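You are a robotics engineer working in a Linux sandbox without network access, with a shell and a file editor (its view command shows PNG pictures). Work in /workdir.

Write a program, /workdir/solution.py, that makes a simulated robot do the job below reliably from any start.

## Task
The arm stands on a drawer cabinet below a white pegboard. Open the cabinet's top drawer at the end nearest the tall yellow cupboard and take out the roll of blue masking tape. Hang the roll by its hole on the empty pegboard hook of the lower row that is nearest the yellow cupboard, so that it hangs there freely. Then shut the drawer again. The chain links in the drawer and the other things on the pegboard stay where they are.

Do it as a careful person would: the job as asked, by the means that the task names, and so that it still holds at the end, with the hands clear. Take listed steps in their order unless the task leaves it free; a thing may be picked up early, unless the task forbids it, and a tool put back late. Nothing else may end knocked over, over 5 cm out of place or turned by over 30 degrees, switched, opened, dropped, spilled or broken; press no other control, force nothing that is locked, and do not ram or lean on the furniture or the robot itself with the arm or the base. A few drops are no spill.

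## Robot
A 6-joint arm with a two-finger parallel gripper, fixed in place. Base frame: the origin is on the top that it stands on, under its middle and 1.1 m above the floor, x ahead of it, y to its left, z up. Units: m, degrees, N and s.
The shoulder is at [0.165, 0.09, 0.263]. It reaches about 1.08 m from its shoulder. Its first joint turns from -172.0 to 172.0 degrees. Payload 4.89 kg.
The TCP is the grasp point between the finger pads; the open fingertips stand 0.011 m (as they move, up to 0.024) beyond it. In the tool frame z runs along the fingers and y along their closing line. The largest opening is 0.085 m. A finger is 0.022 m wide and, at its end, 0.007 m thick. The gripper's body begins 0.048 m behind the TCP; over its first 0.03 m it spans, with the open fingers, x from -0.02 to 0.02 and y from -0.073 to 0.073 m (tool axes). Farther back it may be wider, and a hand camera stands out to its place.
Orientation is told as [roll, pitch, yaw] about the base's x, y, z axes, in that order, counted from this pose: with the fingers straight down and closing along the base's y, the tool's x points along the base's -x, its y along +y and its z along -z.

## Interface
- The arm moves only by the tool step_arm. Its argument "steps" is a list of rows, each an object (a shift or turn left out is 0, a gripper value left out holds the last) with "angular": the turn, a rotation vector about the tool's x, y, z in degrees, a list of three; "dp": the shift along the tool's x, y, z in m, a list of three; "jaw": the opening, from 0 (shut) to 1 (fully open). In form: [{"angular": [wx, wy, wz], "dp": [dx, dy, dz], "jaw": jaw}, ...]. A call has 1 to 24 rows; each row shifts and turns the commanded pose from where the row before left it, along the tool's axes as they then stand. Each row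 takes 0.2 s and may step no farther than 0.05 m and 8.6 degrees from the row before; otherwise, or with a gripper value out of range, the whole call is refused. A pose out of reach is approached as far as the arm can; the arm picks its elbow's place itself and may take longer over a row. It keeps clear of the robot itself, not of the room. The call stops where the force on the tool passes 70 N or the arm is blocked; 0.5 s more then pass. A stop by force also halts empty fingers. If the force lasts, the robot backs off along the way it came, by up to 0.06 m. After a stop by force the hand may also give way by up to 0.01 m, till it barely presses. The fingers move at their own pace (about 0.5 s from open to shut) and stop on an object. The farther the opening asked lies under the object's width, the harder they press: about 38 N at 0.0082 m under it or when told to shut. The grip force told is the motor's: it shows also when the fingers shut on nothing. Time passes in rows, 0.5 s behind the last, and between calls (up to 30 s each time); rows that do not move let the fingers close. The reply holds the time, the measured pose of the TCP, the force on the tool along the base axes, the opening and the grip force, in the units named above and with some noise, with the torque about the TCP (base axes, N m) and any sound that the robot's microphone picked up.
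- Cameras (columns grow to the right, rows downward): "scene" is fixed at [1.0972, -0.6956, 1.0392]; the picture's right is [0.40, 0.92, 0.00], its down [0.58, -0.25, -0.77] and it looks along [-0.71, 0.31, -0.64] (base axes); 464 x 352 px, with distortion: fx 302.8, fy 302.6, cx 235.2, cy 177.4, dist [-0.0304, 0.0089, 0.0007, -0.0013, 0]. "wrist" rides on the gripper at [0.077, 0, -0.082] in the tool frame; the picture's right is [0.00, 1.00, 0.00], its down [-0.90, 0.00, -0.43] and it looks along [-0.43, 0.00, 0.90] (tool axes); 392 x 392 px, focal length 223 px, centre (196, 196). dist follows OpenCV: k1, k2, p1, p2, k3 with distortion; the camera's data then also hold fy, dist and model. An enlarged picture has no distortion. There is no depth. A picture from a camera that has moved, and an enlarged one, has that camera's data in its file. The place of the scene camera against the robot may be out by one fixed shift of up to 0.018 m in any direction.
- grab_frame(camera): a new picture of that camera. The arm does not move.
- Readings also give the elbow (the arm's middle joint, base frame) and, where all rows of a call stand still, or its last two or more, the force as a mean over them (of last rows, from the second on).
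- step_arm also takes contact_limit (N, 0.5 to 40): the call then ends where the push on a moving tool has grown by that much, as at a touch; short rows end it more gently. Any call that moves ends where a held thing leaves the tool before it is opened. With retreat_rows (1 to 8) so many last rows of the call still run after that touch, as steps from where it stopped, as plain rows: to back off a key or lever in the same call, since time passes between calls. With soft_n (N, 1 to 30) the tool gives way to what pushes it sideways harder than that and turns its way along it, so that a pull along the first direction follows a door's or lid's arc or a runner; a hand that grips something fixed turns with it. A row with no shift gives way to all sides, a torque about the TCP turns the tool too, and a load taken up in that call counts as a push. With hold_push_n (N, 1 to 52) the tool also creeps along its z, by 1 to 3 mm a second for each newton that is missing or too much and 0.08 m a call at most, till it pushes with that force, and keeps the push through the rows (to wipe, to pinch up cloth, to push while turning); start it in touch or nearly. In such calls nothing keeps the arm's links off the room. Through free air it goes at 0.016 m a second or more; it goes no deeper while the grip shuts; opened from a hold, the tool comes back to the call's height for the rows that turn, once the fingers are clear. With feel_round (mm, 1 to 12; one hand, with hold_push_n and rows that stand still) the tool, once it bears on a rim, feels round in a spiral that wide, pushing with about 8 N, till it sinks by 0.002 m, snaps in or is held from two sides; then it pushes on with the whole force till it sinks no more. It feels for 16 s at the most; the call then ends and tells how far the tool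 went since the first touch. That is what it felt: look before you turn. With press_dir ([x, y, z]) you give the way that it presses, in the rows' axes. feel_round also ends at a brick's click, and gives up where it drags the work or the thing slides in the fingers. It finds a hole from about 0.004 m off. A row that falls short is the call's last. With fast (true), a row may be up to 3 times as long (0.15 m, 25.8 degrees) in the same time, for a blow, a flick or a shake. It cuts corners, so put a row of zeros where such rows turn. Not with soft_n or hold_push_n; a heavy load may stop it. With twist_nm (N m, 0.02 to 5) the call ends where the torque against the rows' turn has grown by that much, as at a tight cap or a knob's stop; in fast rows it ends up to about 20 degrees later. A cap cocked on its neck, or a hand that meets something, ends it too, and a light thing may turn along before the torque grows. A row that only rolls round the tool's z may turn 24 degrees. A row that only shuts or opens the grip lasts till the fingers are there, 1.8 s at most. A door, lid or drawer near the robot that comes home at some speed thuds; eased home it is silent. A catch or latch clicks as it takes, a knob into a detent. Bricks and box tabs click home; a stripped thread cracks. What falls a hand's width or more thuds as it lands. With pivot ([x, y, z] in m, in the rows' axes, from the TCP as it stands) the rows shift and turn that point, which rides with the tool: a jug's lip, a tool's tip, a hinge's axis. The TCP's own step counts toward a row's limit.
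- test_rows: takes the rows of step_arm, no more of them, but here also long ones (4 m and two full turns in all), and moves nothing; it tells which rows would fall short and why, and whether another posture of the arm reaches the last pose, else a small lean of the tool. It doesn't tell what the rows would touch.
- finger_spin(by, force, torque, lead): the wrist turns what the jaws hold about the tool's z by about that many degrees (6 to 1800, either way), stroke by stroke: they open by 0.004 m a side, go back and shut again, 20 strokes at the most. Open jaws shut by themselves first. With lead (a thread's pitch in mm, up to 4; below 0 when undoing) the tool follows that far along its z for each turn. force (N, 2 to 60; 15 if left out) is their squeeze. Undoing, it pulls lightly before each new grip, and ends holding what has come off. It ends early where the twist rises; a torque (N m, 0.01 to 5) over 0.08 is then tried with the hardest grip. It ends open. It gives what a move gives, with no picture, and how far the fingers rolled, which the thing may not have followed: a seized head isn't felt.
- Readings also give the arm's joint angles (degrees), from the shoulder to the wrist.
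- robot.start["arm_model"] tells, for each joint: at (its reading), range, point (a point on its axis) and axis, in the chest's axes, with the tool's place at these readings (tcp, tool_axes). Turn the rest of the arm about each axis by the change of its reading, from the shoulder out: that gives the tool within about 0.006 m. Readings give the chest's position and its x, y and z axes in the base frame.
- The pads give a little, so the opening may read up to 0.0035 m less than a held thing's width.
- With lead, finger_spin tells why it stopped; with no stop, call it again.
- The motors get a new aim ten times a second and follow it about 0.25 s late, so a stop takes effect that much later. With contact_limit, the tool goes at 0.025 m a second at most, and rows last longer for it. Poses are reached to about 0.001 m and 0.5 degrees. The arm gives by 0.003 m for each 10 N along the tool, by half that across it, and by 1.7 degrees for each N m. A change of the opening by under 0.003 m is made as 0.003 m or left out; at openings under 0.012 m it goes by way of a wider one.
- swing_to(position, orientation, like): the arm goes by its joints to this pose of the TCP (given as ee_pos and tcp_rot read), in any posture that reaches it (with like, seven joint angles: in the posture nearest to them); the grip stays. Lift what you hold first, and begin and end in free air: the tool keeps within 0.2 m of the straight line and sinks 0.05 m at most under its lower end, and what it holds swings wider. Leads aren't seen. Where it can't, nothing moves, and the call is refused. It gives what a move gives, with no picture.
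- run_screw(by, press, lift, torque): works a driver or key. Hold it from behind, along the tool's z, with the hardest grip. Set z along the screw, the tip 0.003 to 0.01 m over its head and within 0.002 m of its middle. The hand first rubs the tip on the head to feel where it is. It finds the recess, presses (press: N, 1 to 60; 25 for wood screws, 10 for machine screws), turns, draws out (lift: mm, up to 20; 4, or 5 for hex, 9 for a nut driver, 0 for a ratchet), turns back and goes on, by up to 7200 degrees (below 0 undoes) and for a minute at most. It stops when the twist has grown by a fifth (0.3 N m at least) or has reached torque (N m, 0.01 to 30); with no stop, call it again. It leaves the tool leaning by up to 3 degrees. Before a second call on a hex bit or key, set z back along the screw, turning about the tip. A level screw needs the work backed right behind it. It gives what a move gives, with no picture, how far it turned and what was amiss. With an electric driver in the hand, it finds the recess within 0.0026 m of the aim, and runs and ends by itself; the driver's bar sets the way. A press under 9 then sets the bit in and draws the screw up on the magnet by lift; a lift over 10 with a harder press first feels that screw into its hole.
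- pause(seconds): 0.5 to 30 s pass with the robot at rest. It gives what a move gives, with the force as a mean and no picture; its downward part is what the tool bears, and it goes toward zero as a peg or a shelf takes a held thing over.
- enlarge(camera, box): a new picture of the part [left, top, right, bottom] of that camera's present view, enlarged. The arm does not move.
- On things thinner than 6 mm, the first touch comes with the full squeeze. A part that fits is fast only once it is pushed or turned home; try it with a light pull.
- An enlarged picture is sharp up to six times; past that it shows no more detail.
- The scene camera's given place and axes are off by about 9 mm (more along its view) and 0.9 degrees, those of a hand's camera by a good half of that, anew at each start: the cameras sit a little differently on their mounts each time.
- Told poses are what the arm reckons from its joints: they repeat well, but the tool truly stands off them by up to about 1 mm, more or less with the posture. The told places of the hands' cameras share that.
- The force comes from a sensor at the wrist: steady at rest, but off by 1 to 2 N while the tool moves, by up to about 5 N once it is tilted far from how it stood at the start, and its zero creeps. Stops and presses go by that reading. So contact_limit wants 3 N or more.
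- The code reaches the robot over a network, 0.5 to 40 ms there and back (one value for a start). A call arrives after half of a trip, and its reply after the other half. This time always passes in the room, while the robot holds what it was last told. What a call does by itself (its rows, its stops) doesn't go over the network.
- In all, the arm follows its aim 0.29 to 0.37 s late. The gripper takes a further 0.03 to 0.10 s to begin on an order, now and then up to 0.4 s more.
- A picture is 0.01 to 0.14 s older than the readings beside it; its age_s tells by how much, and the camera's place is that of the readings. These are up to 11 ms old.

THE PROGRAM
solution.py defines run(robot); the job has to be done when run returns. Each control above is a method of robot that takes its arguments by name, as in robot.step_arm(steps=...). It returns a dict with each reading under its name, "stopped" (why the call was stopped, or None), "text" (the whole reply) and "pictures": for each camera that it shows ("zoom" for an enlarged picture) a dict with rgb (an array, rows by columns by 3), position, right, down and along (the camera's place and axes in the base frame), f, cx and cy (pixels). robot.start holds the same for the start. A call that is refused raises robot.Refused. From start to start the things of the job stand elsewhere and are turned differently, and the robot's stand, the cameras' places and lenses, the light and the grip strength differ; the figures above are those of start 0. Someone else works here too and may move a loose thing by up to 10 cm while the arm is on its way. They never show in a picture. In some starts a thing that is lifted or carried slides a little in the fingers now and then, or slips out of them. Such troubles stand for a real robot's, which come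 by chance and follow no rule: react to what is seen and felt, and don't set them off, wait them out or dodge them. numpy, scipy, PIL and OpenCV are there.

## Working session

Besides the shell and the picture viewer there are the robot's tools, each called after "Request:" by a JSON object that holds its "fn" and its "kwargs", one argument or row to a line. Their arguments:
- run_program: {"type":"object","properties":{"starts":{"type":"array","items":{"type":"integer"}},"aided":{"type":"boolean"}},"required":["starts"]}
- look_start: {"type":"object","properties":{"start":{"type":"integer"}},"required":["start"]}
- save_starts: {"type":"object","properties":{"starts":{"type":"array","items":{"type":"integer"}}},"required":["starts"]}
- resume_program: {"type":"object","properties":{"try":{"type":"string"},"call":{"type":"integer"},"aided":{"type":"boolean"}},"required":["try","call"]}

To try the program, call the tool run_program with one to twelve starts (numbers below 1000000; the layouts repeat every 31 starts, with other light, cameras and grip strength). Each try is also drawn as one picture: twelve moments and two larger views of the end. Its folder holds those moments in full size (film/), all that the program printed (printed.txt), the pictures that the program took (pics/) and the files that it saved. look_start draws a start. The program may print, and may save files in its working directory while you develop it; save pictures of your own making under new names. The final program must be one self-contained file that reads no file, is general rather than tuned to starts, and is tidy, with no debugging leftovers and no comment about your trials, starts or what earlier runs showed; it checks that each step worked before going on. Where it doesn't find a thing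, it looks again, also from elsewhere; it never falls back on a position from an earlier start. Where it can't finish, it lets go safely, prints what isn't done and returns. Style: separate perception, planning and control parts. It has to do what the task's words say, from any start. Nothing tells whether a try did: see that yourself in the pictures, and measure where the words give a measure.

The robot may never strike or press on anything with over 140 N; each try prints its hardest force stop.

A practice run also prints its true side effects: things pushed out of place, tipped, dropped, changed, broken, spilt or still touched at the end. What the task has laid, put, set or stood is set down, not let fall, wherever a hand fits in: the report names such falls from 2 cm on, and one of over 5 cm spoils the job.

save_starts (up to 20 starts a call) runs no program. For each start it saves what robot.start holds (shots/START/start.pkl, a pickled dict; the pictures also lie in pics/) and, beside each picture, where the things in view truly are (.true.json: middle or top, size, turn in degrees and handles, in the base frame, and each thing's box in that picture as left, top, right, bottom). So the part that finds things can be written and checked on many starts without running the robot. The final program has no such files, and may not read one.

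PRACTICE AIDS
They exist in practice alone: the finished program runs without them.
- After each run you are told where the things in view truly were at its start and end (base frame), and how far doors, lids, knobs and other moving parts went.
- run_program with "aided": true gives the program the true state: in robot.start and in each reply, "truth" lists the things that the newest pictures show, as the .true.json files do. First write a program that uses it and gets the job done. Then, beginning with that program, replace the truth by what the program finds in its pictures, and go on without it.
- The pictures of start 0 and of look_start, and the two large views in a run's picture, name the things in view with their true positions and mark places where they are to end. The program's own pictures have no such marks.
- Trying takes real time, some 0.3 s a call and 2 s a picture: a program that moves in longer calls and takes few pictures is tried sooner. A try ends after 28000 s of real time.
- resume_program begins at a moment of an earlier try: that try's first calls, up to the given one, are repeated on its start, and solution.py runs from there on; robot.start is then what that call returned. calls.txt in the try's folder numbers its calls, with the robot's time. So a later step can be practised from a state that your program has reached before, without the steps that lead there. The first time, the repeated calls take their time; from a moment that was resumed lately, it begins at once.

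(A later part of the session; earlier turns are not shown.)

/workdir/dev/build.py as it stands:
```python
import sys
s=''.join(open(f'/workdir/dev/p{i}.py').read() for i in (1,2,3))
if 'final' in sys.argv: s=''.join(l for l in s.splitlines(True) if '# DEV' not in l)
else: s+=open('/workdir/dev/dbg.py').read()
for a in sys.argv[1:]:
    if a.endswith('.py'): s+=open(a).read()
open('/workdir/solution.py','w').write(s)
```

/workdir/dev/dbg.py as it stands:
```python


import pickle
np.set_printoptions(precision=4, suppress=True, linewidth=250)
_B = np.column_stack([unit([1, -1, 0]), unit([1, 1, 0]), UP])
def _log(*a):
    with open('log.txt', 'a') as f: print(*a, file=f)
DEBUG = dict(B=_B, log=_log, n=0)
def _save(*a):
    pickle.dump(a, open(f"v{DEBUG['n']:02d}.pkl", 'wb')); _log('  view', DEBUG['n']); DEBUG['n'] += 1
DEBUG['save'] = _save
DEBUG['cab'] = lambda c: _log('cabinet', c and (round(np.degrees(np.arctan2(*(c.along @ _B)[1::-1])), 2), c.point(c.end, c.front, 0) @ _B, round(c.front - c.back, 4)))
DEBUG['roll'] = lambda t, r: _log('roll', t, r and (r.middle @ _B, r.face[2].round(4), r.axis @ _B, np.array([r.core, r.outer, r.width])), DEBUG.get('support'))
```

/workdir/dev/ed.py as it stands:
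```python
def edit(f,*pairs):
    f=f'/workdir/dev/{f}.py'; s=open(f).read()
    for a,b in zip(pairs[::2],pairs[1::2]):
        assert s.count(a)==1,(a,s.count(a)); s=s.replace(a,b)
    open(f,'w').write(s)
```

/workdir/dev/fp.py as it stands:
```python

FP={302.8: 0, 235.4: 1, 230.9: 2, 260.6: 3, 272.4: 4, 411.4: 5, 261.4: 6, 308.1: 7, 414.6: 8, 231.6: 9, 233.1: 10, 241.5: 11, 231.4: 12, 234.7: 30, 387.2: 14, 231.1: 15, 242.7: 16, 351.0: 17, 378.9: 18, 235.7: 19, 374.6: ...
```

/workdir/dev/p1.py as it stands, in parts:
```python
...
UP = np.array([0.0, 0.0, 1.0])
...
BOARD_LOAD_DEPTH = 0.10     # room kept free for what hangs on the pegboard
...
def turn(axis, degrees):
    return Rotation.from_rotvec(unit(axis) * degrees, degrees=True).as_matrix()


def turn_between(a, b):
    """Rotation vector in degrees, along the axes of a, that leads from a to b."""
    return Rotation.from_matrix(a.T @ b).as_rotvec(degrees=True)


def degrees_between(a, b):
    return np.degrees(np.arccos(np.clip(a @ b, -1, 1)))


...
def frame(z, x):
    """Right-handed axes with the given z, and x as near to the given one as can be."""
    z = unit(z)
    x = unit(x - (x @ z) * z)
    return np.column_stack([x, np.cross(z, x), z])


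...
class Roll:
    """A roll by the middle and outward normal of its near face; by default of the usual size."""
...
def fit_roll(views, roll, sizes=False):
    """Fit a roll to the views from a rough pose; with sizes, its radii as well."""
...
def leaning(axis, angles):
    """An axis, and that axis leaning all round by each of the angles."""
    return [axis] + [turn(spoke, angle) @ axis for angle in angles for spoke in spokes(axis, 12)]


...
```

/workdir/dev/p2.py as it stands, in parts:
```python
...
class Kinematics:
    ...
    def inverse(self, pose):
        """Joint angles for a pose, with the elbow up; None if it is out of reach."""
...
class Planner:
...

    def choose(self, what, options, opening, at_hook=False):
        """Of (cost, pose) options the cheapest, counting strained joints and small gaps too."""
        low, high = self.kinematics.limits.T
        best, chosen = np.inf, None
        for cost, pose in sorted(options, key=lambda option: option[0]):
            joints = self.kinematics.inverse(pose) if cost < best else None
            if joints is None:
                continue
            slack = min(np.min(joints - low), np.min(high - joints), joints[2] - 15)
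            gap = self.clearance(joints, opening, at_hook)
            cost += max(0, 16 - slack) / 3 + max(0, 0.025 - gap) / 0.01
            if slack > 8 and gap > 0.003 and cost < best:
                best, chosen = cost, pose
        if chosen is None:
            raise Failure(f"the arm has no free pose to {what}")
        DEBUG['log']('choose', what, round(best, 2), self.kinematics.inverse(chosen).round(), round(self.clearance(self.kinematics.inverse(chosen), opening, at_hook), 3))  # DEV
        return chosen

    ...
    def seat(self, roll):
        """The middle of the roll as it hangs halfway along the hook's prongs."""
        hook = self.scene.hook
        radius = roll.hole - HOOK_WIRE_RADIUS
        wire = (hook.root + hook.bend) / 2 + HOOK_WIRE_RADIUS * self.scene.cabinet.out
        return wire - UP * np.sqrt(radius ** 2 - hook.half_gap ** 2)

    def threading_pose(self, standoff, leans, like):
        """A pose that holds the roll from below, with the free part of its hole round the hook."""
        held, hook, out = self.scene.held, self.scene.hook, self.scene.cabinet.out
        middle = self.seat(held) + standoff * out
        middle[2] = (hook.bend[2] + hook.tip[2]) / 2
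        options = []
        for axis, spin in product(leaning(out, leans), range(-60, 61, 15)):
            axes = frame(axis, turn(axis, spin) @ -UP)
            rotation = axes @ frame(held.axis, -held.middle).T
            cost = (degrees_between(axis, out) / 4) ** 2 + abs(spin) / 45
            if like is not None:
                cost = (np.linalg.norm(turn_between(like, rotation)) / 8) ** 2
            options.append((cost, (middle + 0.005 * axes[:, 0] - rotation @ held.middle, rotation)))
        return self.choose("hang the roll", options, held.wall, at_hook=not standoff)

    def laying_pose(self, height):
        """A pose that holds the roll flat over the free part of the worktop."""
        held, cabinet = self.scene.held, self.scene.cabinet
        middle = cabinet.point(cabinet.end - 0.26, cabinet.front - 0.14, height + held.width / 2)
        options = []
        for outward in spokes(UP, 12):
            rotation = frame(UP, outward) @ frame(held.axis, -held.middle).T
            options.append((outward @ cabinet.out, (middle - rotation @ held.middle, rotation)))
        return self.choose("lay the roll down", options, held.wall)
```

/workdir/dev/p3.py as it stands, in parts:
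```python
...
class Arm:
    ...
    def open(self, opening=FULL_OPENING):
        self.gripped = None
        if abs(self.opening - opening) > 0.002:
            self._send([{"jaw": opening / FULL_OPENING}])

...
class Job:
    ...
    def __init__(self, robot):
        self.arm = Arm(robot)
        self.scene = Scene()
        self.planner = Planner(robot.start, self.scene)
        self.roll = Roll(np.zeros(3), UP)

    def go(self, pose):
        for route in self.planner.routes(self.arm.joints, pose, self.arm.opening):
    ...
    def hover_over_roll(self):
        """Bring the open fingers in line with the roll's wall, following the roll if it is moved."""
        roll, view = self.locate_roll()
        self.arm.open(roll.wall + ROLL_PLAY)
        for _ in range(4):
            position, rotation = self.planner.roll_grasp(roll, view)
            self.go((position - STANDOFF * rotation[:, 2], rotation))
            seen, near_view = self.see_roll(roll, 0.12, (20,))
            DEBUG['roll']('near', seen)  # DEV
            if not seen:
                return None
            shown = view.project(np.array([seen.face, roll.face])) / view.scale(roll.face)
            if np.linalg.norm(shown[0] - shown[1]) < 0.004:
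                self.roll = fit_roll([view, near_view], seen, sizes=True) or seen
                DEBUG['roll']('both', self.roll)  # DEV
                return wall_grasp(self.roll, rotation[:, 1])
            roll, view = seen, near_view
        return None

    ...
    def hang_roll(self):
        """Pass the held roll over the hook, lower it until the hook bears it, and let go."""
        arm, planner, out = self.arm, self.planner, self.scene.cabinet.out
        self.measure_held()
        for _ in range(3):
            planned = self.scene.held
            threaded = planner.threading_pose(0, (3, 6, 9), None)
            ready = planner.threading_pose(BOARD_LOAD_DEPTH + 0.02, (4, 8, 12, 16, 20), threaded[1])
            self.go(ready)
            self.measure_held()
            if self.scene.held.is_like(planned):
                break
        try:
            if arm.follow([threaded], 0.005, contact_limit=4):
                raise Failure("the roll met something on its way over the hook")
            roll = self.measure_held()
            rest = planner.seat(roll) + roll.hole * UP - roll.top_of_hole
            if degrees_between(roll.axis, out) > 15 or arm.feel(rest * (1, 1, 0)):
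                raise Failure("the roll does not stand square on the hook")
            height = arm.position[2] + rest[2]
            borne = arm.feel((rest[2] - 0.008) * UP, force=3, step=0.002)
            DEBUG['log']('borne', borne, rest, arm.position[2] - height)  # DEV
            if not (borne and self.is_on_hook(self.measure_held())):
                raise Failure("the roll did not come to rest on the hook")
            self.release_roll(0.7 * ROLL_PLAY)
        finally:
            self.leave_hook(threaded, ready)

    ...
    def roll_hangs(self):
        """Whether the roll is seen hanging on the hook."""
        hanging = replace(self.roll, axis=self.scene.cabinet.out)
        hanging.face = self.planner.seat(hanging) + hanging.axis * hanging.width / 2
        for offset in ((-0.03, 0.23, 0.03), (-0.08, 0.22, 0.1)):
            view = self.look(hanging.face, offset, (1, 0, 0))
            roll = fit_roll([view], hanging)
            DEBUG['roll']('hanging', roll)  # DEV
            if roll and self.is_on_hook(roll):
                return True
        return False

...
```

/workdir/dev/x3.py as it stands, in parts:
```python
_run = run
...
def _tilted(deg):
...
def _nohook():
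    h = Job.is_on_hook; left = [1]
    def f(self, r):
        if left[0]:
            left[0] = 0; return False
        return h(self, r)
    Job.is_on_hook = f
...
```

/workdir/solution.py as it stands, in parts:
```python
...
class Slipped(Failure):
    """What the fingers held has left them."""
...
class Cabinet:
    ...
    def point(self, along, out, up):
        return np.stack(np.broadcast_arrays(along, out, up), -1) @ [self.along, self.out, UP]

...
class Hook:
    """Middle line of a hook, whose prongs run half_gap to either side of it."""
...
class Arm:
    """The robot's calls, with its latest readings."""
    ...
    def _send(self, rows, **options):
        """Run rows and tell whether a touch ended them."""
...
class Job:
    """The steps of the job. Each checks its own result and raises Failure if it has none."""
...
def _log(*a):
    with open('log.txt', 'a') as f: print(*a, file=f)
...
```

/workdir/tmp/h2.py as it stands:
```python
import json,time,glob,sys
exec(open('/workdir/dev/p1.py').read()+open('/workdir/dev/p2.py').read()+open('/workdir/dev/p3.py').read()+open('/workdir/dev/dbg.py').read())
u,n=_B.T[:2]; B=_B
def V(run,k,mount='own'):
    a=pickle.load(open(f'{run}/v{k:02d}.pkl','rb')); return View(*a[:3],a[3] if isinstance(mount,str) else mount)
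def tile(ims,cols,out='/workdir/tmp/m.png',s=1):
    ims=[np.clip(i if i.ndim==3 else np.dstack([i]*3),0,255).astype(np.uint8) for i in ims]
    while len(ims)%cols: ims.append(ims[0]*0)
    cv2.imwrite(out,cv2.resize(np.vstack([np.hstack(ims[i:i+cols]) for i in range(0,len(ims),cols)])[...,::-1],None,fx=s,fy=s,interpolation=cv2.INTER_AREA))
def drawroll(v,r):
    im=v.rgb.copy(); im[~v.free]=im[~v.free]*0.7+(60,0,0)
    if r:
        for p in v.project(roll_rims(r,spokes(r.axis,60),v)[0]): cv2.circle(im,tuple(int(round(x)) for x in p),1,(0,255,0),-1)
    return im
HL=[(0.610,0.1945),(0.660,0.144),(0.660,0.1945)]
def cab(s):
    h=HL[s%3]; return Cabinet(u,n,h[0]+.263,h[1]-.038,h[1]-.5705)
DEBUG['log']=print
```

Request:
{"fn": "run_program", "kwargs": {
  "starts": [0,1,2,3,4,5,6,7,8,9,10,11],
  "aided": true
}}

```text
start 0: the program ran to its end; ended at 222 s after 138 calls; force stops 0; side effects: none; picture: runs/014_start0/film.png
truly, at the start (base frame, m): sixth left heavy drawer middle [0.437, -0.426, -0.099], slid to 0.0 (shut 0.0, open 0.35); bottom left tool board hook top [0.266, -0.75, 0.622], turned 135.0 degrees
truly, at the end (base frame, m): sixth left heavy drawer middle [0.437, -0.426, -0.099], slid to -0.0 (shut 0.0, open 0.35); masking tape middle [0.263, -0.751, 0.586], turned 127.0 degrees; bottom left tool board hook top [0.266, -0.75, 0.622], turned 135.0 degrees
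truly, parts that move: sixth left heavy drawer slides from 0 (shut) to 350 (open) mm: 0 at the start, 0 to 322.3 on the way, -0 at the end; fifth left heavy drawer slides from 0 (shut) to 350 (open) mm: 0 at the start, 0 to 0 on the way, 0 at the end; fourth left heavy drawer slides from 0 (shut) to 350 (open) mm: 0 at the start, 0 to 0 on the way, 0 at the end
EXP _place(-0.1)
The roll hangs on the hook and the drawer is shut.

start 1: the program ran to its end; ended at 222 s after 136 calls; force stops 0; side effects: none; picture: runs/014_start1/film.png
truly, at the start (base frame, m): sixth left heavy drawer middle [0.437, -0.497, -0.099], slid to 0.0 (shut 0.0, open 0.35); bottom left tool board hook top [0.266, -0.821, 0.622], turned 135.0 degrees
truly, at the end (base frame, m): sixth left heavy drawer middle [0.437, -0.497, -0.099], slid to -0.0 (shut 0.0, open 0.35); masking tape middle [0.264, -0.823, 0.586], turned 135.0 degrees; bottom left tool board hook top [0.266, -0.821, 0.622], turned 135.0 degrees
truly, parts that move: sixth left heavy drawer slides from 0 (shut) to 350 (open) mm: 0 at the start, 0 to 322.5 on the way, -0 at the end; fifth left heavy drawer slides from 0 (shut) to 350 (open) mm: 0 at the start, 0 to 0 on the way, 0 at the end; fourth left heavy drawer slides from 0 (shut) to 350 (open) mm: 0 at the start, 0 to 0 on the way, 0 at the end
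EXP _place(-0.06)
The roll hangs on the hook and the drawer is shut.

start 2: the program ran to its end; ended at 154 s after 122 calls; force stops 0; side effects: none; picture: runs/014_start2/film.png
truly, at the start (base frame, m): sixth left heavy drawer middle [0.472, -0.461, -0.099], slid to 0.0 (shut 0.0, open 0.35); bottom left tool board hook top [0.301, -0.785, 0.622], turned 135.0 degrees; duct tape middle [0.122, -0.605, 0.585], turned -56.0 degrees; adjustable spanner middle [0.161, -0.672, 0.727], turned 50.0 degrees; pipe wrench middle [-0.1, -0.396, 0.665], turned 64.0 degrees; duct tape middle [-0.219, -0.264, 0.788], turned -56.0 degrees; duct tape middle [-0.219, -0.264, 0.586], turned -56.0 degrees
truly, at the end (base frame, m): sixth left heavy drawer middle [0.7, -0.234, -0.099], slid to 0.3221 (shut 0.0, open 0.35); masking tape middle [0.585, -0.348, -0.12], turned 104.0 degrees; bottom left tool board hook top [0.301, -0.785, 0.622], turned 135.0 degrees
truly, parts that move: sixth left heavy drawer slides from 0 (shut) to 350 (open) mm: 0 at the start, 0 to 322.2 on the way, 322.1 at the end; fifth left heavy drawer slides from 0 (shut) to 350 (open) mm: 0 at the start, 0 to 0 on the way, 0 at the end; fourth left heavy drawer slides from 0 (shut) to 350 (open) mm: 0 at the start, 0 to 0 on the way, 0 at the end
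EXP _place(-0.11)
Trying again: the arm has no free pose to grasp the roll
Trying again: the arm has no free pose to grasp the roll
Trying again: the arm has no free pose to grasp the roll
Trying again: the arm has no free pose to grasp the roll
Trying again: the arm has no free pose to grasp the roll
Trying again: the arm has no free pose to grasp the roll
Not done: hang the roll on the hook, shut the drawer (the roll is not on the hook).

start 3: the program ran to its end; ended at 208 s after 145 calls; force stops 0; side effects: none; picture: runs/014_start3/film.png
truly, at the start (base frame, m): sixth left heavy drawer middle [0.436, -0.426, -0.099], slid to 0.0 (shut 0.0, open 0.35); bottom left tool board hook top [0.266, -0.75, 0.622], turned 135.0 degrees
truly, at the end (base frame, m): sixth left heavy drawer middle [0.436, -0.426, -0.099], slid to -0.0 (shut 0.0, open 0.35); masking tape middle [0.262, -0.755, 0.586], turned -39.0 degrees; bottom left tool board hook top [0.266, -0.75, 0.622], turned 135.0 degrees
truly, parts that move: sixth left heavy drawer slides from 0 (shut) to 350 (open) mm: 0 at the start, 0 to 321.4 on the way, -0 at the end; fifth left heavy drawer slides from 0 (shut) to 350 (open) mm: 0 at the start, 0 to 0 on the way, 0 at the end; fourth left heavy drawer slides from 0 (shut) to 350 (open) mm: 0 at the start, 0 to 0 on the way, 0 at the end
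EXP _abort('open');_abort('shut')
The roll hangs on the hook and the drawer is shut.

start 4: the program ran to its end; ended at 224 s after 162 calls; force stops 0; side effects: none; picture: runs/014_start4/film.png
truly, at the start (base frame, m): sixth left heavy drawer middle [0.436, -0.497, -0.099], slid to 0.0 (shut 0.0, open 0.35); bottom left tool board hook top [0.266, -0.821, 0.622], turned 135.0 degrees
truly, at the end (base frame, m): sixth left heavy drawer middle [0.436, -0.497, -0.099], slid to -0.0 (shut 0.0, open 0.35); masking tape middle [0.262, -0.824, 0.586], turned -35.0 degrees; bottom left tool board hook top [0.266, -0.821, 0.622], turned 135.0 degrees
truly, parts that move: sixth left heavy drawer slides from 0 (shut) to 350 (open) mm: 0 at the start, 0 to 320.8 on the way, -0 at the end; fifth left heavy drawer slides from 0 (shut) to 350 (open) mm: 0 at the start, 0 to 0 on the way, 0 at the end; fourth left heavy drawer slides from 0 (shut) to 350 (open) mm: 0 at the start, 0 to 0 on the way, 0 at the end
EXP _abort('open');_abort('shut');_wrong_handle()
The roll hangs on the hook and the drawer is shut.

start 5: the program ran to its end; ended at 213 s after 145 calls; force stops 0; side effects: none; picture: runs/014_start5/film.png
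truly, at the start (base frame, m): sixth left heavy drawer middle [0.472, -0.462, -0.099], slid to 0.0 (shut 0.0, open 0.35); bottom left tool board hook top [0.301, -0.785, 0.622], turned 135.0 degrees
truly, at the end (base frame, m): sixth left heavy drawer middle [0.472, -0.462, -0.099], slid to -0.0 (shut 0.0, open 0.35); masking tape middle [0.292, -0.793, 0.585], turned -32.0 degrees; bottom left tool board hook top [0.301, -0.785, 0.622], turned 135.0 degrees
truly, parts that move: sixth left heavy drawer slides from 0 (shut) to 350 (open) mm: 0 at the start, 0 to 321.2 on the way, -0 at the end; fifth left heavy drawer slides from 0 (shut) to 350 (open) mm: 0 at the start, 0 to 0 on the way, 0 at the end; fourth left heavy drawer slides from 0 (shut) to 350 (open) mm: 0 at the start, 0 to 0 on the way, 0 at the end
EXP _abort('open');_abort('shut')
The roll hangs on the hook and the drawer is shut.

start 6: the program ran to its end; ended at 315 s after 235 calls; force stops 0; side effects: none; picture: runs/014_start6/film.png
truly, at the start (base frame, m): sixth left heavy drawer middle [0.436, -0.426, -0.099], slid to 0.0 (shut 0.0, open 0.35); bottom left tool board hook top [0.266, -0.75, 0.622], turned 135.0 degrees
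truly, at the end (base frame, m): sixth left heavy drawer middle [0.665, -0.198, -0.099], slid to 0.3226 (shut 0.0, open 0.35); masking tape middle [0.26, -0.755, 0.585], turned 126.0 degrees; bottom left tool board hook top [0.266, -0.75, 0.622], turned 135.0 degrees
truly, parts that move: sixth left heavy drawer slides from 0 (shut) to 350 (open) mm: 0 at the start, 0 to 322.6 on the way, 322.6 at the end; fifth left heavy drawer slides from 0 (shut) to 350 (open) mm: 0 at the start, 0 to 0 on the way, 0 at the end; fourth left heavy drawer slides from 0 (shut) to 350 (open) mm: 0 at the start, 0 to 0 on the way, 0 at the end
EXP _tilted(-8)
Trying again: the arm fell short of its goal
Trying again: the roll was not found in the drawer or on the worktop
Trying again: the roll was not found in the drawer or on the worktop
Trying again: the roll was not found in the drawer or on the worktop
Trying again: the roll was not found in the drawer or on the worktop
Not done: hang the roll on the hook, shut the drawer (the roll is not on the hook).

start 7: the program ran to its end; ended at 174 s after 111 calls; force stops 0; side effects: none; picture: runs/014_start7/film.png
truly, at the start (base frame, m): sixth left heavy drawer middle [0.437, -0.497, -0.099], slid to 0.0 (shut 0.0, open 0.35); bottom left tool board hook top [0.266, -0.821, 0.622], turned 135.0 degrees
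truly, at the end (base frame, m): sixth left heavy drawer middle [0.437, -0.497, -0.099], slid to -0.0 (shut 0.0, open 0.35); masking tape middle [0.262, -0.824, 0.586], turned -42.0 degrees; bottom left tool board hook top [0.266, -0.821, 0.622], turned 135.0 degrees
truly, parts that move: sixth left heavy drawer slides from 0 (shut) to 350 (open) mm: 0 at the start, 0 to 322 on the way, -0 at the end; fifth left heavy drawer slides from 0 (shut) to 350 (open) mm: 0 at the start, 0 to 0 on the way, 0 at the end; fourth left heavy drawer slides from 0 (shut) to 350 (open) mm: 0 at the start, 0 to 0 on the way, 0 at the end
EXP _tilted(-14)
The roll hangs on the hook and the drawer is shut.

start 8: the program ran to its end; ended at 254 s after 162 calls; force stops 0; side effects: none; picture: runs/014_start8/film.png
truly, at the start (base frame, m): sixth left heavy drawer middle [0.472, -0.461, -0.099], slid to 0.0 (shut 0.0, open 0.35); bottom left tool board hook top [0.301, -0.785, 0.622], turned 135.0 degrees; duct tape middle [0.122, -0.605, 0.585], turned -56.0 degrees
truly, at the end (base frame, m): sixth left heavy drawer middle [0.472, -0.461, -0.099], slid to -0.0 (shut 0.0, open 0.35); masking tape middle [0.298, -0.787, 0.586], turned -31.0 degrees; bottom left tool board hook top [0.301, -0.785, 0.622], turned 135.0 degrees
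truly, parts that move: sixth left heavy drawer slides from 0 (shut) to 350 (open) mm: 0 at the start, 0 to 323 on the way, -0 at the end; fifth left heavy drawer slides from 0 (shut) to 350 (open) mm: 0 at the start, 0 to 0 on the way, 0 at the end; fourth left heavy drawer slides from 0 (shut) to 350 (open) mm: 0 at the start, 0 to 0 on the way, 0 at the end
EXP _fail_first('find_handle',2);_nohook()
Trying again: the roll did not come to rest on the hook
The roll hangs on the hook and the drawer is shut.

start 9: the program ran to its end; ended at 173 s after 111 calls; force stops 0; side effects: none; picture: runs/014_start9/film.png
truly, at the start (base frame, m): sixth left heavy drawer middle [0.436, -0.426, -0.099], slid to 0.0 (shut 0.0, open 0.35); bottom left tool board hook top [0.266, -0.75, 0.622], turned 135.0 degrees
truly, at the end (base frame, m): sixth left heavy drawer middle [0.436, -0.426, -0.099], slid to 0.0 (shut 0.0, open 0.35); masking tape middle [0.262, -0.754, 0.586], turned -45.0 degrees; bottom left tool board hook top [0.266, -0.75, 0.622], turned 135.0 degrees
truly, parts that move: sixth left heavy drawer slides from 0 (shut) to 350 (open) mm: 0 at the start, 0 to 317.9 on the way, 0 at the end; fifth left heavy drawer slides from 0 (shut) to 350 (open) mm: 0 at the start, 0 to 0 on the way, 0 at the end; fourth left heavy drawer slides from 0 (shut) to 350 (open) mm: 0 at the start, 0 to 0 on the way, 0 at the end
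EXP _tilted(-14)
The roll hangs on the hook and the drawer is shut.

start 10: the program ran to its end; ended at 166 s after 112 calls; force stops 0; side effects: none; picture: runs/014_start10/film.png
truly, at the start (base frame, m): sixth left heavy drawer middle [0.437, -0.497, -0.099], slid to 0.0 (shut 0.0, open 0.35); bottom left tool board hook top [0.266, -0.821, 0.622], turned 135.0 degrees; duct tape middle [0.087, -0.641, 0.585], turned -56.0 degrees; pipe wrench middle [-0.135, -0.431, 0.665], turned 64.0 degrees; adjustable spanner middle [0.126, -0.708, 0.727], turned 50.0 degrees
truly, at the end (base frame, m): sixth left heavy drawer middle [0.437, -0.497, -0.099], slid to -0.0 (shut 0.0, open 0.35); masking tape middle [0.26, -0.829, 0.585], turned -38.0 degrees; bottom left tool board hook top [0.266, -0.821, 0.622], turned 135.0 degrees
truly, parts that move: sixth left heavy drawer slides from 0 (shut) to 350 (open) mm: 0 at the start, 0 to 322.1 on the way, -0 at the end; fifth left heavy drawer slides from 0 (shut) to 350 (open) mm: 0 at the start, 0 to 0 on the way, 0 at the end; fourth left heavy drawer slides from 0 (shut) to 350 (open) mm: 0 at the start, 0 to 0 on the way, 0 at the end
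EXP _tilted(-6)
The roll hangs on the hook and the drawer is shut.

start 11: the program ran to its end; ended at 175 s after 112 calls; force stops 0; side effects: none; picture: runs/014_start11/film.png
truly, at the start (base frame, m): sixth left heavy drawer middle [0.472, -0.462, -0.099], slid to 0.0 (shut 0.0, open 0.35); bottom left tool board hook top [0.301, -0.785, 0.622], turned 135.0 degrees; duct tape middle [0.122, -0.605, 0.585], turned -56.0 degrees; adjustable spanner middle [0.161, -0.672, 0.727], turned 50.0 degrees; pipe wrench middle [-0.1, -0.396, 0.665], turned 64.0 degrees
truly, at the end (base frame, m): sixth left heavy drawer middle [0.472, -0.462, -0.099], slid to 0.0 (shut 0.0, open 0.35); masking tape middle [0.299, -0.788, 0.586], turned -43.0 degrees; bottom left tool board hook top [0.301, -0.785, 0.622], turned 135.0 degrees
truly, parts that move: sixth left heavy drawer slides from 0 (shut) to 350 (open) mm: 0 at the start, 0 to 322.1 on the way, 0 at the end; fifth left heavy drawer slides from 0 (shut) to 350 (open) mm: 0 at the start, 0 to 0 on the way, 0 at the end; fourth left heavy drawer slides from 0 (shut) to 350 (open) mm: 0 at the start, 0 to 0 on the way, 0 at the end
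EXP _tilted(-14)
The roll hangs on the hook and the drawer is shut.
```

```bash
cd /workdir && echo == 6; grep -A32 '^depth' runs/014_start6/log.txt | cut -c1-330 | grep -v view | sed -n '6,28p'; for s in 0 2; do echo == $s;  grep -A14 '^DISPLACED' runs/014_start$s/log.txt | cut -c1-190 | grep -v "  view\|choose look\|  call"; done; grep -c REJECTED runs/014_*/log.txt | tr '\n' ' '; grep "choose hang" runs/014_start{7,9,10,11}/log.txt
```

```text
== 6
roll held (array([0.6122, 0.3233, 0.086 ]), np.float64(0.0985), array([0.0067, 0.0018, 1.    ]), array([0.0421, 0.056 , 0.025 ])) [([50, 39], [53, 48])]
   in hand [-0.0028  0.0471  0.002 ] [-0.1475 -0.0103 -0.989 ]
choose hang the roll 3.72 [-66.  46.  48. 167. 159. 162.] 0.034
choose hang the roll 3.96 [ -57.   34.   58.  132.  161. -165.] 0.021
  call 107.4 24 {} [ 0.7619 -0.2078  0.6038] F [-0.7  0.8 -2.4] w 0.0195 32.6 None []
  call 108.3 1 {} [ 0.7614 -0.207   0.6046] F [-0.6  0.2 -2.2] w 0.0195 32.8 None []
roll held (array([ 0.7212, -0.2277,  0.6261]), np.float64(0.6276), array([-0.0628,  0.9909,  0.1187]), array([0.0421, 0.056 , 0.025 ])) [([49, 48], [50, 49])]
   in hand [-0.0031  0.0476  0.0025] [-0.1457 -0.0181 -0.9892]
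  call 111.5 24 {'contact_limit': 4} [ 0.7626 -0.2579  0.6037] F [-0.9  0.5 -1.9] w 0.0195 32.8 None ['out of reach, approached as far as the arm can: row 12 (row 12: joint 6 at its end (1 is at the shoulder); short by 0.007 m and 2.0 degrees)']
  call 112.4 1 {'contact_limit': 8} [ 0.7626 -0.2582  0.6026] F [-1.1  0.3 -1.9] w 0.0195 32.2 None []
  call 115.3 11 {'contact_limit': 8} [ 0.7618 -0.2074  0.6029] F [-0.9  0.1 -2.2] w 0.0195 32.9 None []
choose lay the roll down -0.97 [-67.  32. 116. 154.  85. -41.] 0.032
route [[ -57.   34.   58.  131.  162. -165.]
 [ -57.   34.   58.  131.  135. -165.]
 [ -67.   32.  116.  154.   85.  -41.]]
  call 120.9 24 {} [ 0.6375 -0.0377  0.0813] F [-0.1  0.1 -1.3] w 0.0195 32.9 None []
  call 121.9 1 {} [ 0.6206 -0.0252  0.0689] F [-0.1 -0.  -1.2] w 0.0195 32.7 None []
  call 122.8 1 {} [ 0.6237 -0.0252  0.0681] F [-0.7  0.  -1.3] w 0.0195 32.6 None []
  call 126.6 21 {'contact_limit': 4} [ 0.624  -0.0255  0.0277] F [-0.5  0.6  0.4] w 0.0195 33.4 stopped in row 17: the force on the tool changed by as much as was asked; the commanded pose now lies on the row's line, as far along as the tool got []
  call 127.8 1 {} [ 0.6241 -0.0256  0.0277] F [-0.7  0.3  0.1] w 0.0417 0.1 None []
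  call 129.7 6 {} [ 0.612  -0.0285  0.1064] F [-0.5  0.4 -0.5] w 0.0417 0.0 None []
choose look from 0.0 [-11.  45.  62.  88. 117. -52.] 0.054
  call 133.6 15 {} [0.6063 0.4509 0.2085] F [-0.6  0.6 -1.1] w 0.0417 0.1 None []
== 0
DISPLACED
roll overview (array([ 0.609 ,  0.2256, -0.1191]), np.float64(-0.1066), array([-0.0039,  0.0265,  0.9996]), array([0.0412, 0.0555, 0.025 ])) [([90, 90], [90, 90])]
choose grasp the roll 0.53 [-36.  55. 108. 163.  92. 144.] 0.039
roll near (array([ 0.6095,  0.2244, -0.1206]), np.float64(-0.1081), array([-0.0032,  0.0002,  1.    ]), array([0.0412, 0.0555, 0.025 ])) [([78, 79], [78, 79])]
== 2
DISPLACED
roll overview (array([ 0.6578,  0.1652, -0.1223]), np.float64(-0.1098), array([0.0008, 0.032 , 0.9995]), array([0.0419, 0.0563, 0.025 ])) [([90, 90], [90, 90])]
roll overview (array([ 0.6579,  0.1646, -0.1229]), np.float64(-0.1105), array([0.0031, 0.0372, 0.9993]), array([0.0419, 0.0563, 0.025 ])) [([90, 90], [90, 90])]
runs/014_start0/log.txt:0 runs/014_start1/log.txt:0 runs/014_start10/log.txt:0 runs/014_start11/log.txt:0 runs/014_start2/log.txt:0 runs/014_start3/log.txt:0 runs/014_start4/log.txt:0 runs/014_start5/log.txt:0 runs/014_start6/log.txt:0 runs/014_start7/log.txt:0 runs/014_start8/log.txt:0 runs/014_start9/log.txt:0 runs/014_start7/log.txt:choose hang the roll 4.02 [-68.  57.  24. 134. 161. 164.] 0.034
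runs/014_start7/log.txt:choose hang the roll 4.28 [-60.  44.  48. 153. 161. 158.] 0.019
runs/014_start9/log.txt:choose hang the roll 5.18 [ -66.   43.   42.  124.  161. -165.] 0.017
runs/014_start9/log.txt:choose hang the roll 2.65 [ -58.   38.   39.   87.  156. -138.] 0.018
runs/014_start10/log.txt:choose hang the roll 2.11 [-69.  59.  32. 185. 159.  85.] 0.025
runs/014_start10/log.txt:choose hang the roll 3.13 [-62.  45.  57. 192. 157.  89.] 0.018
runs/014_start11/log.txt:choose hang the roll 5.12 [ -64.   53.   24.  115.  161. -166.] 0.017
runs/014_start11/log.txt:choose hang the roll 2.56 [ -57.   43.   35.  101.  156. -152.] 0.02
```

```bash
cd /workdir && grep -B12 -A22 '^borne' runs/014_start6/log.txt | cut -c1-250 ; grep '^hook' runs/014_start6/log.txt; grep -h "roll hanging" runs/01[0-4]_*/log.txt | sed 's/np.float64//; s/array//g' | cut -c14-200
```

```text
  call 166.8 8 {} [ 0.7398 -0.2112  0.5819] F [-0.8  0.6 -2.8] w 0.0195 32.6 None []
  call 167.7 1 {} [ 0.7403 -0.2075  0.5825] F [-1.3  0.1 -2.6] w 0.0195 32.5 None []
  view 22
roll held (array([ 0.719 , -0.2295,  0.6249]), np.float64(0.6249), array([-0.2062,  0.9785,  0.0034]), array([0.0422, 0.058 , 0.025 ])) [([46, 40], [46, 47])]
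   in hand [-0.0028  0.0494  0.0039] [ 0.017  -0.0121 -0.9998]
  call 173.3 24 {'contact_limit': 4} [ 0.7438 -0.3272  0.5826] F [-1.2  0.1 -2.3] w 0.0195 32.4 None []
  call 174.2 1 {'contact_limit': 4} [ 0.7445 -0.3323  0.5827] F [-1.1  0.3 -2.2] w 0.0195 32.5 None []
  view 23
roll held (array([ 0.7203, -0.3499,  0.6251]), np.float64(0.6251), array([-0.0509,  0.9987, -0.0017]), array([0.0422, 0.058 , 0.025 ])) [([44, 39], [46, 46])]
   in hand [-0.0024  0.0492  0.0034] [ 0.0112 -0.0114 -0.9999]
  call 175.2 1 {'contact_limit': 4} [ 0.7426 -0.3301  0.5825] F [-0.8  0.1 -2.2] w 0.0195 32.2 None []
  call 179.9 24 {'contact_limit': 3} [ 0.7432 -0.3298  0.5469] F [-1.7  0.  -0.4] w 0.0195 32.7 stopped in row 20: the force on the tool changed by as much as was asked; the commanded pose now lies on the row's line, as far along as the tool got []
borne True [-0.0003  0.0026 -0.0399] 0.004306875735961113
  view 24
roll held (array([ 0.7187, -0.348 ,  0.589 ]), np.float64(0.589), array([-0.0507,  0.9987,  0.0007]), array([0.0422, 0.058 , 0.025 ])) [([42, 39], [46, 46])]
   in hand [-0.0028  0.0492  0.0039] [ 0.0126 -0.0094 -0.9999]
  call 181.1 1 {} [ 0.7432 -0.3298  0.5469] F [-1.1  0.1 -0.5] w 0.0347 0.1 None []
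  call 186.6 24 {'contact_limit': 8} [ 0.7401 -0.2134  0.5467] F [-1.2  0.1 -1.6] w 0.0347 0.1 None []
  call 187.5 1 {'contact_limit': 8} [ 0.7396 -0.2087  0.5468] F [-1.6  0.4 -1.7] w 0.0347 0.0 None []
choose look from 0.0 [-67.  14.  98. 195. 124.  98.] 0.039
  call 189.4 5 {} [ 0.668  -0.2163  0.6011] F [-1.   1.3 -2.8] w 0.0347 0.1 None []
  call 190.3 1 {} [ 0.6677 -0.2162  0.6008] F [-1.3  1.1 -3.2] w 0.0347 0.1 None []
  call 191.6 1 {} [ 0.6678 -0.2162  0.6007] F [-1.1  1.1 -2.7] w 0.085 0.1 None []
  view 25
roll hanging None [([38, 88], [90, 90])]
choose look from 0.14 [-76.   0. 100. 173. 101. 111.] 0.024
  call 193.1 3 {} [ 0.6386 -0.2186  0.6375] F [-1.5  1.8 -3.3] w 0.085 0.0 None []
  call 194.0 1 {} [ 0.6392 -0.2193  0.6387] F [-1.6  1.5 -3.4] w 0.085 0.2 None []
  view 26
roll hanging None [([32, 90], [90, 90])]
choose look from 0.0 [-11.  45.  62.  88. 117. -52.] 0.054
  call 199.7 24 {} [0.7529 0.2256 0.3319] F [-0.8  1.3 -1.8] w 0.085 0.0 None []
  call 203.0 13 {} [0.6058 0.4482 0.2061] F [-0.6  0.4 -1. ] w 0.085 0.1 None []
  call 203.9 1 {} [0.6071 0.4513 0.2082] F [-1.1  0.4 -1.5] w 0.085 0.0 None []
  view 27
hook [array([ 0.7185, -0.375 ,  0.618 ]), array([ 0.7182, -0.3275,  0.6204]), array([ 0.7181, -0.3185,  0.6374])] [-0.001  -0.005   0.011   0.0475  0.009   0.017   0.026  -0.0145  0.0205] [0.9424 0.8902]
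(([ 0.768 , -0.351 ,  0.5846]), (0.5851), ([-0.0023,  0.9991,  0.0426]), ([0.0419, 0.0562, 0.025 ])) [([85, 86], [90, 90])]
(([ 0.7179, -0.3503,  0.586 ]), (0.5864), ([-0.0046,  0.9993,  0.0361]), ([0.0413, 0.0557, 0.025 ])) [([86, 87], [90, 90])]
(([ 0.7683, -0.3974,  0.5858]), (0.5862), ([-0.0004,  0.9993,  0.0377]), ([0.0413, 0.0558, 0.025 ])) [([87, 86], [90, 90])]
(([ 0.7692, -0.3481,  0.5861]), (0.5864), ([-0.0462,  0.9986,  0.0255]), ([0.0415, 0.056 , 0.025 ])) [([87, 87], [90, 90])]
(([ 0.7685, -0.398 ,  0.5846]), (0.585), ([-0.0078,  0.9994,  0.0352]), ([0.0418, 0.0566, 0.025 ])) [([87, 87], [90, 90])]
(([ 0.7681, -0.349 ,  0.5855]), (0.5859), ([0.0019, 0.9994, 0.0353]), ([0.0414, 0.0558, 0.025 ])) [([88, 87], [90, 90])]
(([ 0.7193, -0.3462,  0.5862]), (0.5866), ([-0.0441,  0.9987,  0.0271]), ([0.0414, 0.0558, 0.025 ])) [([86, 86], [90, 90])]
(([ 0.7686, -0.3998,  0.5843]), (0.5847), ([0.0064, 0.9995, 0.0305]), ([0.042, 0.056, 0.025])) [([87, 87], [90, 90])]
(([ 0.7693, -0.3504,  0.5848]), (0.5852), ([-0.0043,  0.9996,  0.0274]), ([0.042 , 0.0561, 0.025 ])) [([86, 87], [90, 90])]
(([ 0.7191, -0.3493,  0.5865]), (0.5866), ([-0.0412,  0.9991,  0.0133]), ([0.0416, 0.0558, 0.025 ])) [([86, 86], [90, 90])]
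(([ 0.7687, -0.4003,  0.5853]), (0.5857), ([-0.0029,  0.9993,  0.0373]), ([0.0415, 0.0558, 0.025 ])) [([88, 87], [90, 90])]
(([ 0.718 , -0.3559,  0.584 ]), (0.5845), ([-0.0004,  0.9992,  0.0392]), ([0.0419, 0.0562, 0.025 ])) [([86, 88], [90, 90])]
(([ 0.7692, -0.3531,  0.5855]), (0.5858), ([-0.0086,  0.9997,  0.0248]), ([0.0417, 0.0558, 0.025 ])) [([87, 86], [90, 90])]
(([ 0.7194, -0.3479,  0.5845]), (0.5849), ([-0.0075,  0.9993,  0.037 ]), ([0.0417, 0.0563, 0.025 ])) [([86, 88], [90, 90])]
(([ 0.77  , -0.3982,  0.5849]), (0.5854), ([-0.0124,  0.9992,  0.0385]), ([0.0419, 0.056 , 0.025 ])) [([87, 88], [90, 90])]
(([ 0.7696, -0.3492,  0.5857]), (0.5859), ([-0.0509,  0.9986,  0.0154]), ([0.042 , 0.0561, 0.025 ])) [([87, 88], [90, 90])]
(([ 0.7188, -0.3483,  0.5861]), (0.5863), ([-0.0219,  0.9996,  0.0187]), ([0.0419, 0.0561, 0.025 ])) [([87, 87], [90, 90])]
(([ 0.7692, -0.3982,  0.5851]), (0.5855), ([-0.0091,  0.9994,  0.0329]), ([0.0415, 0.0559, 0.025 ])) [([87, 87], [90, 90])]
(([ 0.7693, -0.3469,  0.5865]), (0.5868), ([-0.0485,  0.9985,  0.0265]), ([0.0414, 0.0559, 0.025 ])) [([87, 87], [90, 90])]
(([ 0.7196, -0.3469,  0.586 ]), (0.5865), ([-0.0063,  0.9992,  0.0398]), ([0.0414, 0.0556, 0.025 ])) [([87, 87], [90, 90])]
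(([ 0.7682, -0.3957,  0.5857]), (0.5862), ([-0.0052,  0.9993,  0.0375]), ([0.0414, 0.0558, 0.025 ])) [([87, 87], [90, 90])]
(([ 0.7685, -0.3449,  0.5855]), (0.5861), ([-0.008 ,  0.999 ,  0.0429]), ([0.0415, 0.0556, 0.025 ])) [([87, 88], [90, 90])]
(([ 0.7688, -0.3959,  0.5853]), (0.5858), ([-0.0122,  0.9991,  0.0417]), ([0.0416, 0.0566, 0.025 ])) [([87, 87], [90, 90])]
(([ 0.7685, -0.3979,  0.5854]), (0.5859), ([0.0069, 0.9991, 0.0416]), ([0.0417, 0.0561, 0.025 ])) [([87, 87], [90, 90])]
(([ 0.7676, -0.3484,  0.5847]), (0.5852), ([0.0092, 0.9991, 0.0412]), ([0.0416, 0.0562, 0.025 ])) [([88, 87], [90, 90])]
(([ 0.7171, -0.3492,  0.5857]), (0.5862), ([-0.0025,  0.9991,  0.0415]), ([0.0413, 0.0556, 0.025 ])) [([88, 87], [90, 90])]
(([ 0.7673, -0.4065,  0.5843]), (0.5849), ([-0.0049,  0.9989,  0.0461]), ([0.0415, 0.0562, 0.025 ])) [([88, 87], [90, 90])]
(([ 0.7187, -0.3497,  0.5859]), (0.5862), ([-0.0429,  0.9988,  0.0241]), ([0.042 , 0.0559, 0.025 ])) [([88, 87], [90, 90])]
(([ 0.7686, -0.3986,  0.5858]), (0.5863), ([0.0045, 0.9994, 0.0354]), ([0.0414, 0.0558, 0.025 ])) [([86, 88], [90, 90])]
(([ 0.7704, -0.352 ,  0.5844]), (0.5846), ([-0.0055,  0.9998,  0.017 ]), ([0.0415, 0.0573, 0.025 ])) [([79, 88], [90, 90])]
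(([ 0.717 , -0.3636,  0.5897]), (0.5901), ([-0.0067,  0.9995,  0.031 ]), ([0.0428, 0.0577, 0.025 ])) [([88, 87], [90, 90])]
(([ 0.7175, -0.3485,  0.5856]), (0.5862), ([-0.0023,  0.999 ,  0.0455]), ([0.0416, 0.0561, 0.025 ])) [([87, 87], [90, 90])]
(([ 0.7687, -0.3965,  0.5866]), (0.5872), ([-0.0016,  0.9986,  0.0523]), ([0.0412, 0.0558, 0.025 ])) [([87, 87], [90, 90])]
(([ 0.769 , -0.4031,  0.5853]), (0.5858), ([0.0043, 0.9992, 0.0399]), ([0.0415, 0.0559, 0.025 ])) [([87, 87], [90, 90])]
(([ 0.769 , -0.3464,  0.5864]), (0.5869), ([0.0061, 0.9992, 0.0404]), ([0.0416, 0.0557, 0.025 ])) [([87, 88], [90, 90])]
(([ 0.7182, -0.3497,  0.5867]), (0.587), ([-0.0355,  0.9991,  0.0246]), ([0.0414, 0.0557, 0.025 ])) [([87, 87], [90, 90])]
(([ 0.7681, -0.3987,  0.5847]), (0.5852), ([-0.0056,  0.9992,  0.0387]), ([0.0416, 0.056 , 0.025 ])) [([86, 87], [90, 90])]
(([ 0.7678, -0.3558,  0.5849]), (0.5854), ([-0.0057,  0.9991,  0.0415]), ([0.0415, 0.0561, 0.025 ])) [([86, 87], [90, 90])]
None [([38, 88], [90, 90])]
None [([32, 90], [90, 90])]
(([ 0.7677, -0.3978,  0.5854]), (0.5859), ([0.0033, 0.9992, 0.0401]), ([0.0414, 0.0557, 0.025 ])) [([87, 87], [90, 90])]
(([ 0.7678, -0.3518,  0.5847]), (0.5849), ([-0.0303,  0.9995,  0.0125]), ([0.0416, 0.0574, 0.025 ])) [([72, 88], [90, 90])]
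(([ 0.7188, -0.348 ,  0.5873]), (0.5876), ([0.022 , 0.9995, 0.0246]), ([0.0415, 0.0558, 0.025 ])) [([86, 88], [90, 90])]
```

```bash
cd /workdir && python3 - <<'E'
exec(open('dev/ed.py').read())
s=open('dev/p2.py').read()
a=s.index('    def threading_pose'); b=s.index('    def laying_pose')
s=s[:a]+'''    def threading_options(self, standoff, leans):
        """(cost, pose) options that hold the roll from below, its hole in line with the hook."""
        held, hook, out = self.scene.held, self.scene.hook, self.scene.cabinet.out
        middle = self.seat(held) + standoff * out
        middle[2] = (hook.bend[2] + hook.tip[2]) / 2
        for axis, spin in product(leaning(out, leans), range(-60, 61, 15)):
            axes = frame(axis, turn(axis, spin) @ -UP)
            rotation = axes @ frame(held.axis, -held.middle).T
            cost = (degrees_between(axis, out) / 4) ** 2 + abs(spin) / 45
            yield cost, (middle + 0.005 * axes[:, 0] - rotation @ held.middle, rotation)

    def threading_poses(self):
        """A pose with the roll in front of the hook, and a like one with it round the hook."""
        opening = self.scene.held.wall
        threaded = self.choose("hang the roll", self.threading_options(0, (3, 6, 9)), opening,
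                               at_hook=True)
        options = [((np.linalg.norm(turn_between(threaded[1], pose[1])) / 8) ** 2, pose) for _, pose
                   in self.threading_options(BOARD_LOAD_DEPTH + 0.02, (4, 8, 12, 16, 20))]
        ready = self.choose("reach the hook", options, opening, like=self.kinematics.inverse(threaded))
        return ready, threaded

'''+s[b:]
open('dev/p2.py','w').write(s)
edit('p2','def choose(self, what, options, opening, at_hook=False):','def choose(self, what, options, opening, at_hook=False, like=None):',
'''            if joints is None:
                continue
''','''            if joints is None or (like is not None and np.abs(joints - like).max() > 60):
                continue
''')
edit('p3','''            threaded = planner.threading_pose(0, (3, 6, 9), None)
            ready = planner.threading_pose(BOARD_LOAD_DEPTH + 0.02, (4, 8, 12, 16, 20), threaded[1])
''','''            ready, threaded = planner.threading_poses()
''',
'''        self.roll = Roll(np.zeros(3), UP)
''','''        self.roll = Roll(np.zeros(3), UP)
        self.roll_sized = False
''',
'''seen, sizes=True) or seen
''','''seen, sizes=not self.roll_sized) or seen
                self.roll_sized = True
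''',
'''            roll = fit_roll([view], hanging)
''','''            roll = fit_roll([view], hanging) or fit_roll([view], hanging, sizes=True)
''')
E
cat > tmp/t7.py <<'E'
exec(open('tmp/h2.py').read())
for k in (25,26):
    v=V('runs/014_start6',k); g=Roll(B@[.718,-.336,.585],n,.0422,.058)
    DEBUG['roll']('a',fit_roll([v],g)); r=fit_roll([v],g,True); print(r and (r.middle@B,r.axis@B,r.core,r.outer),DEBUG['support'])
for k in (5,6,7,8):
    v=V('runs/014_start6',k); print(fit_roll([v],g,True))
E
python3 tmp/t7.py; rm -f log.txt; grep -B14 '^DISPLACED' runs/014_start2/log.txt | cut -c1-170
```

```text
(array([ 0.7178, -0.3493,  0.5855]), array([-0.002 ,  0.9989,  0.0476]), np.float64(0.04190955803165637), np.float64(0.055068306315906375)) [([87, 87], [90, 90])]
(array([ 0.7143, -0.3394,  0.5904]), array([-0.001 ,  0.9995,  0.0328]), np.float64(0.04040915794845526), np.float64(0.0524762315824565)) [([88, 90], [90, 90])]
None
None
None
None
  call 89.2 1 {} [ 0.6597  0.2749 -0.0602] F [-0.1 -0.  -0.1] w 0.04 0.0 None []
  call 90.0 1 {} [ 0.6598  0.275  -0.0598] F [ 0.1 -0.1 -0.3] w 0.04 0.0 None []
  call 94.5 18 {'contact_limit': 4} [ 0.6597  0.2751 -0.1112] F [0.1 0.  1.1] w 0.0403 0.0 stopped in row 18: the force on the tool changed by as much as was asked; the c
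depth 0.02584448183003287
  call 95.4 1 {} [ 0.6599  0.2753 -0.1075] F [-0.4 -0.3  0. ] w 0.0403 0.0 None []
  view 14
roll between (array([ 0.6596,  0.322 , -0.1199]), np.float64(-0.1074), array([ 0.0037, -0.0024,  1.    ]), array([0.0419, 0.0563, 0.025 ])) [([61, 45], [61, 48])]
  call 96.9 3 {} [ 0.6598  0.2753 -0.1076] F [-0.5 -0.4 -0.2] w 0.0195 34.9 None []
  call 101.0 17 {} [0.6599 0.2746 0.1001] F [-0.4  0.4 -1.3] w 0.0195 34.7 None []
  call 105.1 17 {} [0.6192 0.2345 0.0998] F [ 0.   0.1 -1. ] w 0.0195 35.5 None []
  call 106.0 1 {} [0.6191 0.2344 0.1004] F [-0.1 -0.4 -1.3] w 0.0195 34.6 None []
  call 110.0 24 {'contact_limit': 3} [0.6188 0.2338 0.0253] F [-0.3 -0.1 -0.7] w 0.0195 34.9 stopped in row 17: the force on the tool changed by as much as was asked; the
  call 111.0 1 {} [0.6188 0.234  0.0252] F [-0.6 -0.   0.5] w 0.0317 0.0 None []
  call 114.5 14 {} [0.6182 0.2345 0.2254] F [-0.1 -0.6 -0.9] w 0.0317 0.0 None []
DISPLACED
```

```bash
cd /workdir && cat >> dev/x3.py <<'E'

def _drop_at(when):
    m = Job.measure_held; left = [when]
    def f(self):
        r = m(self); left[0] -= 1
        if left[0] == 0:
            g = self.arm.gripped; self.arm.open(0.05); self.arm._send([{"jaw": 0.0}]) if when == 1 else None
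            _log('DROPPED'); raise Slipped('staged')
        return r
    Job.measure_held = f
def _shallow():
    b = Arm.back_off; left = [1]
    def f(self, d):
        if d < 0.01 and left[0]:
            left[0] = 0; d += 0.011
        b(self, d)
    Arm.back_off = f
def _hook_error(*d):
    f = Job.locate_hook
    def g(self):
        h = f(self); e = self.scene.cabinet.point(*d)
        return Hook(h.root + e, h.bend + e, h.tip + e, h.half_gap)
    Job.locate_hook = g
def run(robot):
    s = FP[round(float(robot.start['pictures']['scene']['f']), 3)]
    X = {0: "_drop_at(1)", 1: "_drop_at(3)", 2: "_shallow()", 3: "_tilted(-10)",
         4: "_tilted(-9)", 5: "_tilted(-8)", 6: "_tilted(-8)",
         7: "_hook_error(0.006,0.006,0.006)", 8: "_hook_error(-0.006,-0.007,-0.005)",
         9: "_nohook()", 10: "_tilted(25)", 11: "_tilted(-25)"}
    print('EXP', X[s % 12]); exec(X[s % 12], globals())
    _run(robot)
E
python3 dev/build.py dev/fp.py dev/x3.py && python3 -m py_compile solution.py
```

```text
(no output)
```

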